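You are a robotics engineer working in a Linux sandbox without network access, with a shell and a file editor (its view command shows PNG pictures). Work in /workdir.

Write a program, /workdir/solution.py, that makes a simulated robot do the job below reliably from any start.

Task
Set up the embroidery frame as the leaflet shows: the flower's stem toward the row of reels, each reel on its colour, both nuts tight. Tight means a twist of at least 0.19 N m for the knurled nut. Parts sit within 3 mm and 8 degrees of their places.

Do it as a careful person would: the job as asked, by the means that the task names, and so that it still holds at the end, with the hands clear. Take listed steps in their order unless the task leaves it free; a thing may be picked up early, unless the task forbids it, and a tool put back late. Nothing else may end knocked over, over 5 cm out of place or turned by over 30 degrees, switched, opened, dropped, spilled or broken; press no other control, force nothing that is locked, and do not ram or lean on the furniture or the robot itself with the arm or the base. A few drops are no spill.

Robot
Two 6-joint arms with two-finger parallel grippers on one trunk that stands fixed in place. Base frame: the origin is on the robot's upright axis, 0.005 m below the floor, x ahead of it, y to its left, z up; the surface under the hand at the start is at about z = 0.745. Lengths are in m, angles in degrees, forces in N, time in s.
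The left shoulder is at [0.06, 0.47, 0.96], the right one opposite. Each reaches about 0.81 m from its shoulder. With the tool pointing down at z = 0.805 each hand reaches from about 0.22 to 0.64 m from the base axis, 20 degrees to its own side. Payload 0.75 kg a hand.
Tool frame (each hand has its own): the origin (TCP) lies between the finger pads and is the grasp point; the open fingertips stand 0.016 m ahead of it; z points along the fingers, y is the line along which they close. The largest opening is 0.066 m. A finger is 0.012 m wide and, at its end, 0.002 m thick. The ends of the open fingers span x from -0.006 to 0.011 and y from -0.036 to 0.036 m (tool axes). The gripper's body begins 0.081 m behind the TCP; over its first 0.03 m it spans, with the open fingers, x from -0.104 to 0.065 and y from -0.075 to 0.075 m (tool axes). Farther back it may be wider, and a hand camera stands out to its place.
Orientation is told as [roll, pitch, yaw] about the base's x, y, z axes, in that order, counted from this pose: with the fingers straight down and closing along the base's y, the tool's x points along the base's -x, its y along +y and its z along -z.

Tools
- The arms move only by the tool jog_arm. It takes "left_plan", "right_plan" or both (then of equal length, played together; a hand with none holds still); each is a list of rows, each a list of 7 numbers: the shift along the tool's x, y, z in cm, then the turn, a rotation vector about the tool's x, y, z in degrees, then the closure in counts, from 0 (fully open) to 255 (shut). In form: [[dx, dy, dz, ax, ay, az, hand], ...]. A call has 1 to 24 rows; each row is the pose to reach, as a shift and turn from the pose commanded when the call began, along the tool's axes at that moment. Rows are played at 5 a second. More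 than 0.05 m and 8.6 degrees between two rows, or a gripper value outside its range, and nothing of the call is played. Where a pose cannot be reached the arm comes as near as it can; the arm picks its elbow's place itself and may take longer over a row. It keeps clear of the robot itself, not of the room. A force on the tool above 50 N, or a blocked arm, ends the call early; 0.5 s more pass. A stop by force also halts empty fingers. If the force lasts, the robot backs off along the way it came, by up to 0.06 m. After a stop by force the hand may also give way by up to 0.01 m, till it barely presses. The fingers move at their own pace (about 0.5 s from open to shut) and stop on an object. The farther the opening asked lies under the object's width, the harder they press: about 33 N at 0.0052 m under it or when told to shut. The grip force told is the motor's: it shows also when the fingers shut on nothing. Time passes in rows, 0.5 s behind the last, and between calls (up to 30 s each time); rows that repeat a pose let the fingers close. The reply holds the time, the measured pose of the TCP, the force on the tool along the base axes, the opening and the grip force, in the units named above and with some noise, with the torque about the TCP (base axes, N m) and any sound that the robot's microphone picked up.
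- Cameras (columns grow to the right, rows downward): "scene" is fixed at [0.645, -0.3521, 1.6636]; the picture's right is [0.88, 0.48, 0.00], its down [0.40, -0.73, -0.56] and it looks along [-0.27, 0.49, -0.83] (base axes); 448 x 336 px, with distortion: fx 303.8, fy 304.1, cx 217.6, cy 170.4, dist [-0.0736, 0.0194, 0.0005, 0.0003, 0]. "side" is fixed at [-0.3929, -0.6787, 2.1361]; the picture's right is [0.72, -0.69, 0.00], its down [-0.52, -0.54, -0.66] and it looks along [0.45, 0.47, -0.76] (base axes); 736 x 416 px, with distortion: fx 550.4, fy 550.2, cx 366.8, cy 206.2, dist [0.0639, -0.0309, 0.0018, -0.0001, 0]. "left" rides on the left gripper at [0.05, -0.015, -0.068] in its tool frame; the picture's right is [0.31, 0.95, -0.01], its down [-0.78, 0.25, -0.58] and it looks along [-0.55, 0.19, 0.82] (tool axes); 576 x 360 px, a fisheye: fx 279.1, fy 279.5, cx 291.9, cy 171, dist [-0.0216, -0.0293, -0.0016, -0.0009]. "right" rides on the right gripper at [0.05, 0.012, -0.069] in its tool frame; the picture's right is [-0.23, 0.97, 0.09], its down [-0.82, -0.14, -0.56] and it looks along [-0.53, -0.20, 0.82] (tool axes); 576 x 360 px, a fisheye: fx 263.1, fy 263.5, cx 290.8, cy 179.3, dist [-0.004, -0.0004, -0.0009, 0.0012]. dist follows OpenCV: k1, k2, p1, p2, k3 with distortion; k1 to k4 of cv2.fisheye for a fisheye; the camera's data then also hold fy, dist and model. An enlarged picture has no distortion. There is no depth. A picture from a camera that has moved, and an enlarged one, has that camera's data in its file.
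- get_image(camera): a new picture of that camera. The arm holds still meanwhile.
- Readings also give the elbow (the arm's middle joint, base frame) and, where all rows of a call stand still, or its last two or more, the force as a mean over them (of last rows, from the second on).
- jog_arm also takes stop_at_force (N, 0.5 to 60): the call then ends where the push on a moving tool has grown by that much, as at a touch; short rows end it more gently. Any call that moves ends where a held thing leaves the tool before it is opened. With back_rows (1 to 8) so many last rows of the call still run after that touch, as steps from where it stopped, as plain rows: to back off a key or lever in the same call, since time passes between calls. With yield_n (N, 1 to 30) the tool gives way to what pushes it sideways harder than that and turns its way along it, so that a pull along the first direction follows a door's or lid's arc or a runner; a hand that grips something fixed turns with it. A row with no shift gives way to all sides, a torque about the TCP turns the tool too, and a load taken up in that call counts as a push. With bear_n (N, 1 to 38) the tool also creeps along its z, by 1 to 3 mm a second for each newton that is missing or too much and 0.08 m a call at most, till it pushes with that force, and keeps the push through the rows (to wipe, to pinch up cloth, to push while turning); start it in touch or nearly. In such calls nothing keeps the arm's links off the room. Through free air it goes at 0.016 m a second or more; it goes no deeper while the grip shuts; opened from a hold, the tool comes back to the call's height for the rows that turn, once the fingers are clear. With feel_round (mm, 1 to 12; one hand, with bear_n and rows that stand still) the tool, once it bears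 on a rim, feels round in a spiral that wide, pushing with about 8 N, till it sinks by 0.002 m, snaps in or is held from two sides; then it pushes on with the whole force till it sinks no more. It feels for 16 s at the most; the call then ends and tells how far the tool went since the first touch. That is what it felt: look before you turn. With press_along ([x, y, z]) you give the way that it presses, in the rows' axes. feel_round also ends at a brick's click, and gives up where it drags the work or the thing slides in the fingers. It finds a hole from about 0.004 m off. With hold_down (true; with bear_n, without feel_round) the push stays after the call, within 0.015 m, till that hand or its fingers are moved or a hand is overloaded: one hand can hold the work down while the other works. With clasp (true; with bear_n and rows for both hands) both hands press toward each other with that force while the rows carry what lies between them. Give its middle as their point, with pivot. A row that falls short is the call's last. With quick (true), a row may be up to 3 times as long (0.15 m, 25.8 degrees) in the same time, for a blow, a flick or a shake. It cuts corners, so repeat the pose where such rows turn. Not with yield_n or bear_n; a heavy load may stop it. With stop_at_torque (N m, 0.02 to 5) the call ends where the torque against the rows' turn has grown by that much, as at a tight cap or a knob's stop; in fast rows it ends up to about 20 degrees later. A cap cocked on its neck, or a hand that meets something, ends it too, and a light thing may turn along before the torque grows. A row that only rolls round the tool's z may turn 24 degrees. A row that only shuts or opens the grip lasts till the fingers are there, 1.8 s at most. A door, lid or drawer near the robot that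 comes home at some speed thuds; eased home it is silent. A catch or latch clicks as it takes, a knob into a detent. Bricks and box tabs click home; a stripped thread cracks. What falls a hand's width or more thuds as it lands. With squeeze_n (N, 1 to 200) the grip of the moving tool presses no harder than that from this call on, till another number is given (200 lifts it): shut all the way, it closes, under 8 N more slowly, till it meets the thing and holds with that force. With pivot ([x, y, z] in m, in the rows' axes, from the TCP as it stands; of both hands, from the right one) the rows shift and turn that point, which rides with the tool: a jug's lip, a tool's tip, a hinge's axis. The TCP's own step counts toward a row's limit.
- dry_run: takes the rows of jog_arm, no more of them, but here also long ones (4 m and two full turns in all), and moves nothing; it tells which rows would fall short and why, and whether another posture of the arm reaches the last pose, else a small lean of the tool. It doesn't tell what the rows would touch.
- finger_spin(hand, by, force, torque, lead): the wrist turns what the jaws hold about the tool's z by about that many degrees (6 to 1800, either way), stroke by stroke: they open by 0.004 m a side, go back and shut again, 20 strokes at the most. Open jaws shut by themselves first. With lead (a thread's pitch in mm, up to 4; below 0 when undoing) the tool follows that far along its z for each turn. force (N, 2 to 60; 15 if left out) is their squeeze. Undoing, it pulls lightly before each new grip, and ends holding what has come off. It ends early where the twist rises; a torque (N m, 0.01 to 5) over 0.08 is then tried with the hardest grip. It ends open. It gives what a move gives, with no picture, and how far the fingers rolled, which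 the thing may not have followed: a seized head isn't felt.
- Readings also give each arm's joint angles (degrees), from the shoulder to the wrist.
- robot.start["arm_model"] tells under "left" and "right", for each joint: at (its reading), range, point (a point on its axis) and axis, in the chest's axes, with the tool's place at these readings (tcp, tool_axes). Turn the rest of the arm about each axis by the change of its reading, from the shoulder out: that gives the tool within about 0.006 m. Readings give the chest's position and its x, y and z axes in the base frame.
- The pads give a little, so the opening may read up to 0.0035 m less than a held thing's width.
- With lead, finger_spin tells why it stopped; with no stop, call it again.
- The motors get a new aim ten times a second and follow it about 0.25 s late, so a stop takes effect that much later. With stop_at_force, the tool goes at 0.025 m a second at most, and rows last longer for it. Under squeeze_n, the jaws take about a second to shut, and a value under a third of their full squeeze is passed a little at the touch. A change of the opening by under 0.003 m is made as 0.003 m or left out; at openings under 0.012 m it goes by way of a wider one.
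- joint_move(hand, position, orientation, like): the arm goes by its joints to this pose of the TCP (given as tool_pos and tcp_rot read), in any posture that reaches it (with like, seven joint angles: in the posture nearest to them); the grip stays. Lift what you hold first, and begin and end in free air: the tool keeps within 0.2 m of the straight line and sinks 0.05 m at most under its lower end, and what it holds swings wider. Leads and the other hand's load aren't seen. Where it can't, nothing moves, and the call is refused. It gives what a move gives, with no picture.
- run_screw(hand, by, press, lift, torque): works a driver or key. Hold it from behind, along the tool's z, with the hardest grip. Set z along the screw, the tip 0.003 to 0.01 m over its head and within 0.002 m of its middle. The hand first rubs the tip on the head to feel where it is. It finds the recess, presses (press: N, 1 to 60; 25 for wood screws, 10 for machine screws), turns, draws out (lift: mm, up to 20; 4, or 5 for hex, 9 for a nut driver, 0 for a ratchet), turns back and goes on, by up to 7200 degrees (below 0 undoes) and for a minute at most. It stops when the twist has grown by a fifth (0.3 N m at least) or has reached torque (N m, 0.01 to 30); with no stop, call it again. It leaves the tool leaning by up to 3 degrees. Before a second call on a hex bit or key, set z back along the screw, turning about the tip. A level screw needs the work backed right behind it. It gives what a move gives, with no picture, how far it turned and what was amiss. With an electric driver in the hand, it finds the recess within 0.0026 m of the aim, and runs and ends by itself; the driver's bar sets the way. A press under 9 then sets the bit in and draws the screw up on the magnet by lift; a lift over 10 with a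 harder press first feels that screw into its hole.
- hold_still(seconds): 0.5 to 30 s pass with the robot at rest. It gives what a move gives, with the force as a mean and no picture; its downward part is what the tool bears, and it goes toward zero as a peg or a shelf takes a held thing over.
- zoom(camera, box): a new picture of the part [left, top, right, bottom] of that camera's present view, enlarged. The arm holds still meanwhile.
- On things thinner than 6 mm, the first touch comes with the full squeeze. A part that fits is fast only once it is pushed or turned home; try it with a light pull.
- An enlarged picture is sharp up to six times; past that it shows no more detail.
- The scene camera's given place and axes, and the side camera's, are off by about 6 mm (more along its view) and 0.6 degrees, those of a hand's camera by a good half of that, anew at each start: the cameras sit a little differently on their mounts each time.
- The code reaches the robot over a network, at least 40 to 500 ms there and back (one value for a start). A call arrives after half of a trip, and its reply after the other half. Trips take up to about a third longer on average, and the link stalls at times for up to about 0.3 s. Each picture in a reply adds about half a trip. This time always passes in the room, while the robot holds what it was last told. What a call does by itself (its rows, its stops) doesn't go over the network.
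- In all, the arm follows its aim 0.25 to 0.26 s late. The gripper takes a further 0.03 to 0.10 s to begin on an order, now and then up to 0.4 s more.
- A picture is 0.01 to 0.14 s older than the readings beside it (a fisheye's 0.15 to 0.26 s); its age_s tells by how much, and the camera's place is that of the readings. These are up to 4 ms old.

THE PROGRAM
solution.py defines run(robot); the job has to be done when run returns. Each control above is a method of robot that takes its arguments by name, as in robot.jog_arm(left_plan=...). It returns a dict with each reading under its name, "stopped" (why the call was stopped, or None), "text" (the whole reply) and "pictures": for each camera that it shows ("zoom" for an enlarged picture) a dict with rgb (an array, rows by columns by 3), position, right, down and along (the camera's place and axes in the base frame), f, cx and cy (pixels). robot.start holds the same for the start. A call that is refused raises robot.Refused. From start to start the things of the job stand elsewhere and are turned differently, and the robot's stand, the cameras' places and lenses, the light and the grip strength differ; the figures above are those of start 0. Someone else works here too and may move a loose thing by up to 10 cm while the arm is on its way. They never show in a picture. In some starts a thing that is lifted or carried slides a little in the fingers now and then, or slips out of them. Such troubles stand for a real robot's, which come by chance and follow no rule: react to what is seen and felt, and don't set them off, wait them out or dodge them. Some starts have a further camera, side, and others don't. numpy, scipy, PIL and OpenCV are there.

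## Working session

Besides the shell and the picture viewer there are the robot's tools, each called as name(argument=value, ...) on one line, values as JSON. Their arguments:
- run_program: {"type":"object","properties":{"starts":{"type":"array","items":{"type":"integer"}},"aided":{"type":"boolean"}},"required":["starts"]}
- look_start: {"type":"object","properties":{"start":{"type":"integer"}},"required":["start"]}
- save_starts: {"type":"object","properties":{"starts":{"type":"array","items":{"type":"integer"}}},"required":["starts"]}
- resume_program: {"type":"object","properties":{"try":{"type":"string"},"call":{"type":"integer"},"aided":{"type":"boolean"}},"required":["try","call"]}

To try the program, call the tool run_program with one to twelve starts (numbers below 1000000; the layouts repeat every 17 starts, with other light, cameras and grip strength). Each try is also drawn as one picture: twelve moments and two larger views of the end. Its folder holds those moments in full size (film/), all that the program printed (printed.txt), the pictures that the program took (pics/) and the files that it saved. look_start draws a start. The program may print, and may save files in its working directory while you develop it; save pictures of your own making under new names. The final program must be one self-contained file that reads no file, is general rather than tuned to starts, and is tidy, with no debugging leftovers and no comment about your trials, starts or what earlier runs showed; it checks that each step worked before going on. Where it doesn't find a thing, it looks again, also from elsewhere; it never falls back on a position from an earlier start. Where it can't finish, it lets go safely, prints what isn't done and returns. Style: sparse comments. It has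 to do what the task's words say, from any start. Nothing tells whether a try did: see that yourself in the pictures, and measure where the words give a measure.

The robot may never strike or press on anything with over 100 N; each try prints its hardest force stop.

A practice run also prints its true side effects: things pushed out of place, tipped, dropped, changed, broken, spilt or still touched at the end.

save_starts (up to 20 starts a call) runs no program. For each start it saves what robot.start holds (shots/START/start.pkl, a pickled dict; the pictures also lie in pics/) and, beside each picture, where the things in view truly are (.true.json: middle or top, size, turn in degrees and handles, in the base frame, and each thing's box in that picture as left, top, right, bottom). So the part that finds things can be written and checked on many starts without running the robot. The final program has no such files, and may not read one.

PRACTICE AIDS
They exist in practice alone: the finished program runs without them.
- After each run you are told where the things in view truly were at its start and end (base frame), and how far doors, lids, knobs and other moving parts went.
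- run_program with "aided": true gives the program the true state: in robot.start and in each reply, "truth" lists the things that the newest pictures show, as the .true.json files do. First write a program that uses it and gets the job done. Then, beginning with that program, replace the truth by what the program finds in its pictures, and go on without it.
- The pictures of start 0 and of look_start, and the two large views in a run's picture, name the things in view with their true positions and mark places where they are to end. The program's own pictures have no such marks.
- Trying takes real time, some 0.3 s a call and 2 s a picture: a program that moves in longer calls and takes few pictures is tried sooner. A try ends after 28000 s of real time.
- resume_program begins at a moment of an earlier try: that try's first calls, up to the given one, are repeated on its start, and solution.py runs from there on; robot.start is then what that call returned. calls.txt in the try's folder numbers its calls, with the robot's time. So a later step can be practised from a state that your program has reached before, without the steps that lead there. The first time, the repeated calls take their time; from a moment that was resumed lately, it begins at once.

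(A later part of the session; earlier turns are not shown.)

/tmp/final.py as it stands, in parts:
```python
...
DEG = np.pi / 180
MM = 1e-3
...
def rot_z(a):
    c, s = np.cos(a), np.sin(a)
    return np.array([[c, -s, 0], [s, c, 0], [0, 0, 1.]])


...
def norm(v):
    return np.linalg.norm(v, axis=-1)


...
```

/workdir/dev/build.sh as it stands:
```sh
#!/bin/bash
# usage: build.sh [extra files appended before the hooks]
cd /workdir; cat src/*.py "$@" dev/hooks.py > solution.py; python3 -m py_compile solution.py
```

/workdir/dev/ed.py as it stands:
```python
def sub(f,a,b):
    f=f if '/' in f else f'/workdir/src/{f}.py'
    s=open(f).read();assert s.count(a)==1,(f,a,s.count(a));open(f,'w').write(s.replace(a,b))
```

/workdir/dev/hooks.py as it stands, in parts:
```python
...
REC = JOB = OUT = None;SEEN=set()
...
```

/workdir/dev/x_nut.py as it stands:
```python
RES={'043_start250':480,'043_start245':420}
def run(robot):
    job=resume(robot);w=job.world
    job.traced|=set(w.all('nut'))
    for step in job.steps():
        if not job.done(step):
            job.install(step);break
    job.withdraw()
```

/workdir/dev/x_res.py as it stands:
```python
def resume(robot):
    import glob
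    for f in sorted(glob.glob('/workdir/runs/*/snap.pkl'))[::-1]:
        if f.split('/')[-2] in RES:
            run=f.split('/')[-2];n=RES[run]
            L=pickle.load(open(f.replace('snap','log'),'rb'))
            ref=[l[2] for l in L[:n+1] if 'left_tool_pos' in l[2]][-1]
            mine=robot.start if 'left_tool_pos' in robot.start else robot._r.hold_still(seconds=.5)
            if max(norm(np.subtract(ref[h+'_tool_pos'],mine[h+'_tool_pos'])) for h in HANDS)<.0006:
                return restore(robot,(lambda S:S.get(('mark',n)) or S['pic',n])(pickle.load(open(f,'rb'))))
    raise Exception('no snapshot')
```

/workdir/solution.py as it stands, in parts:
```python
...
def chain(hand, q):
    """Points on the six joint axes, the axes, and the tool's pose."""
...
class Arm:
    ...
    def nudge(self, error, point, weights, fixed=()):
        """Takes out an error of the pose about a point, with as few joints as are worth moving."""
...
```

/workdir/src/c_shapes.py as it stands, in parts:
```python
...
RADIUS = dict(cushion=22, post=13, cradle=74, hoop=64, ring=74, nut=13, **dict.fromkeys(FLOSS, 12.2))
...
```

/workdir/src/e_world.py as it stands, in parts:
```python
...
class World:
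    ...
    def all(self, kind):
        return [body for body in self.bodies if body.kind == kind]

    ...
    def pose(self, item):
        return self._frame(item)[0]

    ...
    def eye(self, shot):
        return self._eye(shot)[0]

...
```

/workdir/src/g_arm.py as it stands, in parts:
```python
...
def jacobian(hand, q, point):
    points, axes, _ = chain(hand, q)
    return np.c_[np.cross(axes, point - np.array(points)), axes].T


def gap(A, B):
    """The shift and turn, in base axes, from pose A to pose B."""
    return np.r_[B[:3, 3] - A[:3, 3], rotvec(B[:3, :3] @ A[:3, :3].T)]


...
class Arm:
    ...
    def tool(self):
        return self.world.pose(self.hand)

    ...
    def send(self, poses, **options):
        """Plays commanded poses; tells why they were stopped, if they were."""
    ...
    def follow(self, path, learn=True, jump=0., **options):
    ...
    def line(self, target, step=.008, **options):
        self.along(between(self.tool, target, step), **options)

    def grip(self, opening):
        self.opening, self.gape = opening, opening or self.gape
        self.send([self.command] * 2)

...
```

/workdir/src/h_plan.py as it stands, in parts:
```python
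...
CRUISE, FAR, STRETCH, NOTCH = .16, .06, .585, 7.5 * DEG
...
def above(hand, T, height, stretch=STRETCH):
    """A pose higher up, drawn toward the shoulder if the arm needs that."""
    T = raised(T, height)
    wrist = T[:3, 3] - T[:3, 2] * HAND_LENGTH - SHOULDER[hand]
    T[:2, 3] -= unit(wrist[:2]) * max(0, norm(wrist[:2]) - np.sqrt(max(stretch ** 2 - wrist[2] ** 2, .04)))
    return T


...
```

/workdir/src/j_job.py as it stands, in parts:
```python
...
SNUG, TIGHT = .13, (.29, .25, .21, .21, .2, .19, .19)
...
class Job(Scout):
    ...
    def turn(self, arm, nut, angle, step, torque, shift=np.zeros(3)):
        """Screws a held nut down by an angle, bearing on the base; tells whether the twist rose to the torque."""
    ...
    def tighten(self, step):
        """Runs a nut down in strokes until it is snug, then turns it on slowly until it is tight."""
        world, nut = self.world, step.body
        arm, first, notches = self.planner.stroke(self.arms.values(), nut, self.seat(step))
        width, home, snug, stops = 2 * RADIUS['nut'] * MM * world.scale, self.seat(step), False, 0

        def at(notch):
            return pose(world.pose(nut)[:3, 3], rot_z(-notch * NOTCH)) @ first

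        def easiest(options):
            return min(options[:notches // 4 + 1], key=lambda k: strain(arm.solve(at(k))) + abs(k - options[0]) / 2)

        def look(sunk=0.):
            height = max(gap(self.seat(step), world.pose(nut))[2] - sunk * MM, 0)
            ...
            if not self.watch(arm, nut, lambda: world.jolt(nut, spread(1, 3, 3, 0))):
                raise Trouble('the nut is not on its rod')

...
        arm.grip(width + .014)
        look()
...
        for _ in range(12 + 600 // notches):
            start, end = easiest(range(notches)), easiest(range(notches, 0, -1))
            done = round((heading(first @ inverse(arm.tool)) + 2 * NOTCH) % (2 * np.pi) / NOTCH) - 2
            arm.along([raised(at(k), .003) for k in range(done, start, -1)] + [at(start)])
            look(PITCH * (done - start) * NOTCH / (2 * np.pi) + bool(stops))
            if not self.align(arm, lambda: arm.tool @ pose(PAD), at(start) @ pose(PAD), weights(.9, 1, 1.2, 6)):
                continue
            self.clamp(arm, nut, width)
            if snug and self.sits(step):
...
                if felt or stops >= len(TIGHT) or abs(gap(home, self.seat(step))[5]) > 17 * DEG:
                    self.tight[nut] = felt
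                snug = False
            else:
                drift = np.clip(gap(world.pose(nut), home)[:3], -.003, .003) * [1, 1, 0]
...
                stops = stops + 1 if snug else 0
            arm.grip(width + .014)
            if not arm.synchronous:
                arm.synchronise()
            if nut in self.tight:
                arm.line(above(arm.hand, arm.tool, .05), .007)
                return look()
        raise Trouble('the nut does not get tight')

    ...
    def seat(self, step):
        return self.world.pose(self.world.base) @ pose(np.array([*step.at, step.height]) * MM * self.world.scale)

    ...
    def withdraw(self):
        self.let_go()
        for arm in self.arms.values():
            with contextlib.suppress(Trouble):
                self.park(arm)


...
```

```bash
cd /workdir && python3 - <<'E'
exec(open('dev/ed.py').read())
sub('j_job','''        """Runs a nut down in strokes until it is snug, then turns it on slowly until it is tight."""''','''        """Runs a nut down in strokes until it is snug, then turns it slowly until it feels tight in two postures."""''')
sub('j_job',"""        width, home, snug, stops = 2 * RADIUS['nut'] * MM * world.scale, self.seat(step), False, 0
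""","""        width, home = 2 * RADIUS['nut'] * MM * world.scale, self.seat(step)
        snug, stops, felt = False, 0, 0
""")
sub('j_job',"""easiest(range(notches, 0, -1))
""","""easiest(range(notches, 0, -1))
            start += felt * (end - start) // 3
""")
sub('j_job',"""                felt = bool(self.turn(arm, nut, min((end - start) * NOTCH, 24 * DEG), 1.5 * DEG, TIGHT[:stops][-1]))
                if felt or stops >= len(TIGHT) or abs(gap(home, self.seat(step))[5]) > 17 * DEG:
""","""                felt += bool(self.turn(arm, nut, min((end - start) * NOTCH, 24 * DEG), 1.5 * DEG, TIGHT[:stops][-1]))
                if felt == 2 or stops >= len(TIGHT) or abs(gap(home, self.seat(step))[5]) > 17 * DEG:
""")
sub('j_job',"stops = stops + 1 if snug else 0","stops, felt = (stops + 1, felt) if snug else (0, 0)")
E
cat dev/tq3.py; for r in runs/03[345]_* runs/04[36]_*; do awk '/stroke/{s=1} /seat error/&&s{s=0; x=$0; sub(/.*error \[/,"",x); split(x,a," "); printf "%s ",a[3]}' $r/dbg.txt; done
```

```text
# true yaw of the nut against the base around each final turn
import pickle,glob,sys,numpy as np
for f in sorted(glob.glob('/workdir/runs/%s*/log.pkl'%sys.argv[1])):
    L=pickle.load(open(f,'rb'));out=[]
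    def yaw(i,h):
        r=L[i][2];p=np.array(r[h+'_tool_pos']);ns=[t for t in r.get('truth',[]) if t['name']=='knurled nut' and np.linalg.norm(t['centre']-p)<.03];bs=[t for t in r.get('truth',[]) if t['name']=='hoop frame base']
        return (ns[0]['yaw'] if ns else np.nan),(bs[0]['yaw'] if bs else np.nan)
    W=lambda a:(a+180)%360-180
    for i,(n,k,r) in enumerate(L):
        if 'stop_at_torque' in k and 'refused' not in r and (k['stop_at_torque']>.2 or r['stopped']):
            h='left' if 'left_plan' in k else 'right'
            a,b=yaw(i-1,h),yaw(i+1,h);db=-W(b[1]-a[1]);dn=-W(b[0]-a[0])-db
            tilt=np.hypot(*r[h+'_tcp_rot'][:2])
            out.append(f"{k['stop_at_torque']}{'S'+r['stopped'].split()[3] if r['stopped'] else ''}[n{dn:.0f} b{db:.0f} T{r[h+'_ft_torque'][2]}]"+(f' {h} {tilt:.0f}\n     ' if r['stopped'] and k['stop_at_torque']>.2 else ''))
    if out: print(f.split('/')[-2],' '.join(out))
-0.7 0.8 -0.9 -0.7 2.1 -0.1 1.2 -0. -1. 0.1 -0.1 -0.5 0.2 0.1 0.1 -1. -0.1 -0. 0.2 0.1 -1. -0.4 0.6 0.4 0.8 0.1 -0.2 -0.1 -0.1 -0.1 -0.1 -0.2 -0. -0.1 0.8 -0.1 -0.1 -0.2 -0.4 -0.2 -0.2 -0.1 -0.3 0.1 0.3 0.1 0.5 -0.1 -0.3 0.1 0. -0.1 -0.1 -0. 0.1 -0.4 0.2 0.3 0.3 -0.3 0. 0.2 0. 0.3 -0.2 -2.3 -0.1 -0.1 -0.3 -0.1 -0.2 0.1 -0. 0.2 0. 0. -0.1 -0.1 -0. -0.1 0.3 -0.2 -0.2 0. 0. -0.2 -0.2 -0.1 -0.1 1.7 -0.1 0.1 -0.2 -0.3 -0.1 
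```

```bash
cd /workdir && python3 - <<'E'
exec(open('dev/ed.py').read())
sub('j_job',"for k in range(done, start, -1)]","for k in range(done, start, 1 if done < start else -1)]")
E
python3 dev/nutz.py 033 | head -4; python3 - <<'E'
s=open('/workdir/dev/tq3.py').read()
s=s.replace("""+(f' {h} {tilt:.0f}\\n     ' if r['stopped'] and k['stop_at_torque']>.2 else ''))""",""")
            p=np.array(r[h+'_tool_pos'])
            if np.linalg.norm(p-last)>.06: out[-1]=f'\\n   {h[0]}{tilt:.0f}: '+out[-1]
            last=p""").replace("out=[]","out=[];last=0").replace("k['stop_at_torque']>.2 or","k['stop_at_torque']>.185 or").replace(" b{db:.0f} T{r[h+'_ft_torque'][2]}]","{f' b{db:.0f}' if abs(db)>1 else ''}]").replace("{k['stop_at_torque']}{'S'","{k['stop_at_torque']*100:.0f}{'S'")
open('/workdir/dev/tq3.py','w').write(s)
E
python3 dev/tq3.py 046 | head -9; sed -i "1s/.*/RES={'043_start250':480,'046_start265':349}/" dev/x_nut.py && dev/build.sh dev/x_res.py dev/x_nut.py
```

```text
033_start203 | n 14 xy 381.8 zerr -1.0..8.4 end -1.0
046_start256 
   l28: 13S12[n63] 29S8[n1] 
   r17: 13S14[n90] 29S3[n0]
046_start257 
   l27: 13S9[n62] 29S3[n1] 
   r2: 13S4[n22] 29S10[n10]
046_start258 
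   l10: 13S19[n133] 29S5[n6] 
   l26: 13S4[n22] 13S15[n101] 29[n11] 13S2[n0] 25S10[n8]
```

resume_program(try="046_start265", call=349, aided=true)

```text
start 265: the program ran to its end; ended at 1063 s after 158 calls; force stops 0; side effects: none; picture: runs/047_start265/film.png
truly, at the start (base frame, m): hoop frame base middle [0.394, -0.106, 0.802], turned -90.0 degrees; frame post middle [0.39, -0.445, 0.771], turned -83.0 degrees; frame post middle [0.265, -0.34, 0.771], turned -64.0 degrees; hoop cradle middle [0.306, 0.208, 0.756], turned -78.0 degrees; hooped flower embroidery middle [0.52, -0.36, 0.754], turned -46.0 degrees; clamp ring middle [0.543, 0.224, 0.751], turned 48.0 degrees; yellow floss reel middle [0.545, -0.117, 0.765], turned 1.0 degrees; green floss reel middle [0.35, -0.276, 0.765], turned 51.0 degrees; pink floss reel middle [0.384, -0.337, 0.765], turned 27.0 degrees; pincushion middle [0.402, -0.277, 0.764], turned 87.0 degrees; knurled nut middle [0.387, -0.514, 0.754], turned -93.0 degrees; knurled nut middle [0.455, -0.491, 0.754], turned 178.0 degrees; pencil cup middle [0.68, 0.132, 0.794], turned -178.0 degrees; embroidery frame leaflet middle [0.695, -0.173, 0.879], turned -86.0 degrees
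truly, at the end (base frame, m): hoop frame base middle [0.391, -0.104, 0.802], turned -89.0 degrees; frame post middle [0.425, -0.191, 0.794], turned -36.0 degrees; frame post middle [0.421, -0.016, 0.794], turned 88.0 degrees; hoop cradle middle [0.422, -0.104, 0.828], turned 91.0 degrees; hooped flower embroidery middle [0.423, -0.104, 0.83], turned -90.0 degrees; clamp ring middle [0.423, -0.104, 0.843], turned 91.0 degrees; yellow floss reel middle [0.316, -0.009, 0.788], turned -12.0 degrees; green floss reel middle [0.317, -0.053, 0.788], turned 113.0 degrees; pink floss reel middle [0.318, -0.097, 0.788], turned 60.0 degrees; pincushion middle [0.324, -0.178, 0.787], turned 89.0 degrees; knurled nut middle [0.421, -0.016, 0.855], turned -128.0 degrees; knurled nut middle [0.455, -0.491, 0.754], turned 178.0 degrees; bead box middle [0.263, 0.634, 0.766], turned -78.0 degrees; chalk box middle [0.373, 0.642, 0.755], turned -170.0 degrees; mailer leaflet middle [0.637, 0.596, 0.879], turned -86.0 degrees; pink mailer right inner wall middle [0.32, 0.745, 0.748], turned to 0.0 degrees (shut 90.0, open 0.0)
truly, parts that move: pink mailer right inner wall turns from 90 (shut) to 0 (open) degrees: 0 at the start, 0 to 0 on the way, 0 at the end
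calls 158, real 917 s, cpu 11 s
```

```bash
cd /workdir && python3 dev/tq3.py $(ls runs | tail -1 | cut -c1-3)
```

```text
047_start265 
   r8: 13S5[n25] 29[n24] 13S5[n31] 29S5[n4] 13S3[n11] 25[n16] 13S2[n0] 21S3[n-1]
```

```bash
cd /workdir; python3 dev/tq3.py 046; grep -n "def tighten" -A56 src/j_job.py
```

```text
046_start256 
   l28: 13S12[n63] 29S8[n1] 
   r17: 13S14[n90] 29S3[n0]
046_start257 
   l27: 13S9[n62] 29S3[n1] 
   r2: 13S4[n22] 29S10[n10]
046_start258 
   l10: 13S19[n133] 29S5[n6] 
   l26: 13S4[n22] 13S15[n101] 29[n11] 13S2[n0] 25S10[n8]
046_start259 
   l8: 13S9[n62] 29[n15] 13S2[n0] 25S15[n0] 
   r27: 13S10[n57] 29[n6] 13S8[n1] 25S5[n0]
046_start260 
   l31: 13S12[n80] 29S10[n1] 
   l12: 13S7[n40] 29S7[n8]
046_start261 
   l10: 13S9[n59] 29[n1] 13S3[n1] 25[n1] 13S3[n1] 21[n0] 13S3[n0] 21S7[n1] 
   l1: 13S24[n178] 29[n6] 13S3[n2] 25[n0] 13S3[n0] 21S7[n1]
046_start262 
   l4: 13S7[n37] 29[n10] 13S3[n6] 25S4[n0] 
   r19: 13S13[n79] 29S3[n2]
046_start263 
   l5: 13S20[n143] 29[n4] 13S2[n2] 25[n2] 13S2[n1] 21S4[n0] 
   r17: 13S7[n41] 29[n13] 13S2[n0] 25[n1] 13S2[n0] 21S3[n0]
046_start264 
   l4: 13S3[n13] 29S9[n9] 
   l3: 13S8[n49] 29[n4] 13S2[n5] 25S5[n2]
046_start265 
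   r8: 13S4[n24] 13S5[n33] 13S4[n19] 29S14[n17] 
   r8: 13S13[n89] 29S15[n5]
046_start266 
   r20: 13S13[n87] 29[n4] 13S7[n1] 25[n1] 13S2[n-1] 21S3[n0] 
   r4: 13S24[n175] 29[n8] 13S2[n-6] 25[n8] 13S5[n2] 21S3[n0]
046_start267 
   l39: 13S3[n2] 29S16[n10] 
   l3: 13S18[n115] 29S9[n5]
185:    def tighten(self, step):
186-        """Runs a nut down in strokes until it is snug, then turns it slowly until it feels tight in two postures."""
187-        world, nut = self.world, step.body
188-        arm, first, notches = self.planner.stroke(self.arms.values(), nut, self.seat(step))
189-        width, home = 2 * RADIUS['nut'] * MM * world.scale, self.seat(step)
190-        snug, stops, felt = False, 0, 0
191-
192-        def at(notch):
193-            return pose(world.pose(nut)[:3, 3], rot_z(-notch * NOTCH)) @ first
194-
195-        def easiest(options):
196-            return min(options[:notches // 4 + 1], key=lambda k: strain(arm.solve(at(k))) + abs(k - options[0]) / 2)
197-
198-        def look(sunk=0.):
199-            height = max(gap(self.seat(step), world.pose(nut))[2] - sunk * MM, 0)
200-            world.put(nut, world.base, raised(self.seat(step), height), spread(.4, .7, .3, 0))
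201-            world.jolt(world.base, spread(1.5, 0, 0, 3 if stops else .7))
202-            if not self.watch(arm, nut, lambda: world.jolt(nut, spread(1, 3, 3, 0))):
203-                raise Trouble('the nut is not on its rod')
204-
205-        self.travel(self.use(arm.hand), raised(at(notches // 2), .03))
206-        arm.grip(width + .014)
207-        look()
208-        arm.line(raised(at(notches // 2), .003), .005)
209-        for _ in range(12 + 600 // notches):
210-            start, end = easiest(range(notches)), easiest(range(notches, 0, -1))
211-            start += felt * (end - start) // 3
212-            done = round((heading(first @ inverse(arm.tool)) + 2 * NOTCH) % (2 * np.pi) / NOTCH) - 2
213-            arm.along([raised(at(k), .003) for k in range(done, start, 1 if done < start else -1)] + [at(start)])
214-            look(PITCH * (done - start) * NOTCH / (2 * np.pi) + bool(stops))
215-            if not self.align(arm, lambda: arm.tool @ pose(PAD), at(start) @ pose(PAD), weights(.9, 1, 1.2, 6)):
216-                continue
217-            self.clamp(arm, nut, width)
218-            if snug and self.sits(step):
219-                felt += bool(self.turn(arm, nut, min((end - start) * NOTCH, 24 * DEG), 1.5 * DEG, TIGHT[:stops][-1]))
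220-                if felt == 2 or stops >= len(TIGHT) or abs(gap(home, self.seat(step))[5]) > 17 * DEG:
221-                    self.tight[nut] = felt
222-                snug = False
223-            else:
224-                drift = np.clip(gap(world.pose(nut), home)[:3], -.003, .003) * [1, 1, 0]
225-                snug = self.turn(arm, nut, (end - start) * NOTCH, NOTCH, SNUG + .05 * bool(snug), drift)
226-                stops, felt = (stops + 1, felt) if snug else (0, 0)
227-            arm.grip(width + .014)
228-            if not arm.synchronous:
229-                arm.synchronise()
230-            if nut in self.tight:
231-                arm.line(above(arm.hand, arm.tool, .05), .007)
232-                return look()
233-        raise Trouble('the nut does not get tight')
234-
235-    def askew(self, step):
236-        """Measures by how much the flower is turned from its place."""
237-        world, hoop = self.world, step.body
238-        world.jolt(world.base, spread(1, 0, 0, .4))
239-        world.jolt(hoop, spread(1.5, 0, 0, 3))
240-        for aspect, hand in itertools.product((None, *self.ASPECTS), sorted(HANDS, key=self.parked.__contains__)):
241-            if self.face(hand, self.seat(step)[:3, 3], *aspect) if aspect else hand not in self.parked:
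```

```bash
cd /workdir && n=$(grep -m1 "0.13 stop True" runs/046_start264/dbg.txt | sed 's/\[\([0-9]*\) .*/\1/') && awk -F'[][ ]' -v n=$n '$2>=n-8 && $2<=n' runs/046_start264/dbg.txt | cut -c1-120 | grep "see\|turn\|grip"; grep stroke runs/046_start264/dbg.txt
```

```text
[458 905s] turn 307 0.13 stop False w 0.0225 Tz 0.08 before ((0.846, 158.0, 0), ([0.378, 0.105], -83.0))
[459 906s]   grip left 38.1 -> 38.5 0.1
[462 916s]   see left  base:0.85/58 crad:0.16/38 ring:0.63/153 hoop:0.70/58 cush:0.97/1 pink:0.81/6 gree:0.76/35 yell:0.
[464 919s]   grip left 0.0 -> 22.9 32.9
[465 921s] turn 307 0.13 stop True w 0.0229 Tz -0.19 before ((0.845, -149.0, 0), ([0.379, 0.106], -83.0))
[394 705s] stroke left tilt -0 43
[510 994s] stroke left tilt -0 42
```

```bash
cd /workdir && cat > dev/x_tq.py <<'E'
RES={'046_start264':462}
def run(robot):
    job=resume(robot);w=job.world;arm=job.arms['left']
    nut=min(w.all('nut'),key=lambda b:norm(gap(w.pose(b),arm.tool)[:3]));width=2*RADIUS['nut']*MM*w.scale
    def yaw():
        r=REC.log[-1][2];t=min((t for t in r['truth'] if t['name']=='knurled nut'),key=lambda t:norm(t['centre']-arm.tool[:3,3]))
        b=[t for t in r['truth'] if t['name']=='hoop frame base'][0]
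        return f"{(t['yaw']-b['yaw']+180)%360-180:.0f}:{r['left_ft_torque'][2]}"
    def roll(a,n,sink=0):
        path=arm.q+np.outer(np.arange(1,n+1)/n*a*DEG,np.eye(6)[5]);path[:,1]-=sink/jacobian('left',arm.q,w.pose(nut)[:3,3])[2,1]
        arm.follow(path,learn=False)
    roll(90,12);arm.grip(0);print(yaw());roll(-50,7);roll(4,2,.003);out=[]
    for k in range(26):
        arm.send([arm.command@pose(R=rot_z(4*DEG))]*3);out.append(yaw())
    print(*out)
    arm.grip(width+.014);print(yaw());arm.line(above('left',arm.tool,.05),.007);job.withdraw()
E
dev/build.sh dev/x_res.py dev/x_tq.py
```

```text
(no output)
```

resume_program(try="046_start264", call=462, aided=true)

```text
start 264: the program ran to its end; ended at 970 s after 36 calls; force stops 0; side effects: none; picture: runs/048_start264/film.png
truly, at the start (base frame, m): hoop frame base middle [0.379, 0.101, 0.794], turned -84.0 degrees; frame post middle [0.318, -0.097, 0.765], turned 16.0 degrees; frame post middle [0.357, -0.204, 0.765], turned -48.0 degrees; hoop cradle middle [0.265, 0.37, 0.751], turned -108.0 degrees; hooped flower embroidery middle [0.464, -0.101, 0.749], turned 17.0 degrees; clamp ring middle [0.503, 0.391, 0.746], turned 35.0 degrees; yellow floss reel middle [0.365, -0.143, 0.759], turned 95.0 degrees; green floss reel middle [0.501, 0.201, 0.759], turned -135.0 degrees; pink floss reel middle [0.547, -0.242, 0.759], turned -99.0 degrees; pincushion middle [0.385, -0.322, 0.758], turned 2.0 degrees; knurled nut middle [0.37, -0.267, 0.748], turned -90.0 degrees; knurled nut middle [0.524, -0.173, 0.748], turned 14.0 degrees; embroidery frame leaflet middle [0.676, 0.082, 0.874], turned -78.0 degrees
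truly, at the end (base frame, m): hoop frame base middle [0.38, 0.106, 0.794], turned -84.0 degrees; frame post middle [0.4, 0.191, 0.787], turned 22.0 degrees; frame post middle [0.419, 0.026, 0.787], turned -87.0 degrees; hoop cradle middle [0.409, 0.109, 0.819], turned -84.0 degrees; hooped flower embroidery middle [0.409, 0.109, 0.821], turned -84.0 degrees; clamp ring middle [0.409, 0.108, 0.833], turned -84.0 degrees; yellow floss reel middle [0.3, 0.189, 0.781], turned 40.0 degrees; green floss reel middle [0.305, 0.148, 0.781], turned -144.0 degrees; pink floss reel middle [0.309, 0.107, 0.781], turned -63.0 degrees; pincushion middle [0.322, 0.028, 0.781], turned 113.0 degrees; knurled nut middle [0.401, 0.192, 0.845], turned -176.0 degrees; knurled nut middle [0.524, -0.173, 0.748], turned 14.0 degrees; blank card middle [0.46, -0.585, 0.754], turned -47.0 degrees; pencil cup middle [0.628, -0.358, 0.789], turned -166.0 degrees
-66:0.07
-24:0.02 -28:0.07 -32:0.06 -36:0.01 -40:0.0 -44:0.07 -48:0.08 -52:0.02 -56:0.08 -60:0.06 -64:0.1 -68:0.14 -72:0.19 -75:0.21 -79:0.28 -80:0.2 -80:0.17 -80:0.2 -81:0.34 -85:0.38 -87:0.42 -90:0.49 -92:0.46 -92:0.48 -93:0.45 -93:0.2
-92:0.06
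calls 36, real 144 s, cpu 1 s
```

```bash
cd /workdir && cat src/*.py > solution.py && python3 -m py_compile solution.py && awk 'length>120{print FILENAME": "FNR": "length}' solution.py; cat > dev/unused.py <<'E'
import ast,re,collections
s=open('/workdir/solution.py').read();t=ast.parse(s);c=collections.Counter(re.findall(r'[A-Za-z_]\w*',s));names=set()
for n in ast.walk(t):
    if isinstance(n,(ast.FunctionDef,ast.ClassDef)): names.add(n.name)
    elif isinstance(n,ast.Name) and isinstance(n.ctx,ast.Store): names.add(n.id)
    elif isinstance(n,ast.Attribute) and isinstance(n.ctx,ast.Store): names.add(n.attr)
    elif isinstance(n,ast.arg): names.add(n.arg)
    elif isinstance(n,ast.alias): names.add(n.asname or n.name)
print('used once:',[n for n in names if c[n]<2])
E
python3 dev/unused.py; grep -n "fixed" solution.py; head -30 solution.py; wc -l solution.py
```

```text
used once: ['run']
1205:    def nudge(self, error, point, weights, fixed=()):
1210:        free = [j for j in range(6) if j not in fixed]
1230:        self.fixed = [name for name in ('side', 'scene') if name in self.lenses]
1708:        for camera in self.rig.fixed:
1809:        for camera in [HANDS[arm.hand == 'left']] + self.rig.fixed:
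"""Assembles the embroidery frame: reels, pincushion, posts, cradle, hoop, clamp ring, nuts.

Solid models of the parts and fingers are fitted to the edges in every picture. One Kalman
filter holds the parts' poses together with the errors of the arms and cameras.
"""
import collections
import contextlib
import functools
import itertools

import cv2
import numpy as np
from scipy.spatial.transform import Rotation

DEG = np.pi / 180
MM = 1e-3
HANDS = ('left', 'right')
UP = np.array([0., 0., 1.])
DOWN = np.diag([-1., 1., -1.])


# ---------------------------------------------------------------- geometry

def rot_z(a):
    c, s = np.cos(a), np.sin(a)
    return np.array([[c, -s, 0], [s, c, 0], [0, 0, 1.]])


def rot_y(a):
    c, s = np.cos(a), np.sin(a)
2127 solution.py
```

```bash
cd /workdir && python3 - <<'E'
exec(open('dev/ed.py').read())
sub('g_arm',"def nudge(self, error, point, weights, fixed=()):","def nudge(self, error, point, weights):")
sub('g_arm',"""        free = [j for j in range(6) if j not in fixed]
        for used in itertools.chain.from_iterable(itertools.combinations(free, n + 1) for n in range(len(free))):
""","""        for used in itertools.chain.from_iterable(itertools.combinations(range(6), n + 1) for n in range(6)):
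""")
E
cat src/*.py > solution.py && python3 -m py_compile solution.py && rm -rf /tmp/src_bak8 && cp -r src /tmp/src_bak8 && cp solution.py /tmp/solution_049.py && tail -20 solution.py
```

```text
    def withdraw(self):
        self.let_go()
        for arm in self.arms.values():
            with contextlib.suppress(Trouble):
                self.park(arm)


def run(robot):
    job = Job(robot)
    try:
        job.orient()
        job.assemble()
        job.inspect()
        job.assemble()
    except Trouble as trouble:
        print(f'Stopped: {trouble}.')
    job.withdraw()
    left = [step.body.kind + ' reel' * (step.body.kind in FLOSS) for step in job.steps() if not job.done(step)]
    left += ['the last twist of a nut' for felt in job.tight.values() if not felt]
    print('Not done: ' + ', '.join(left) + '.' if left else 'The frame is set up.')
```

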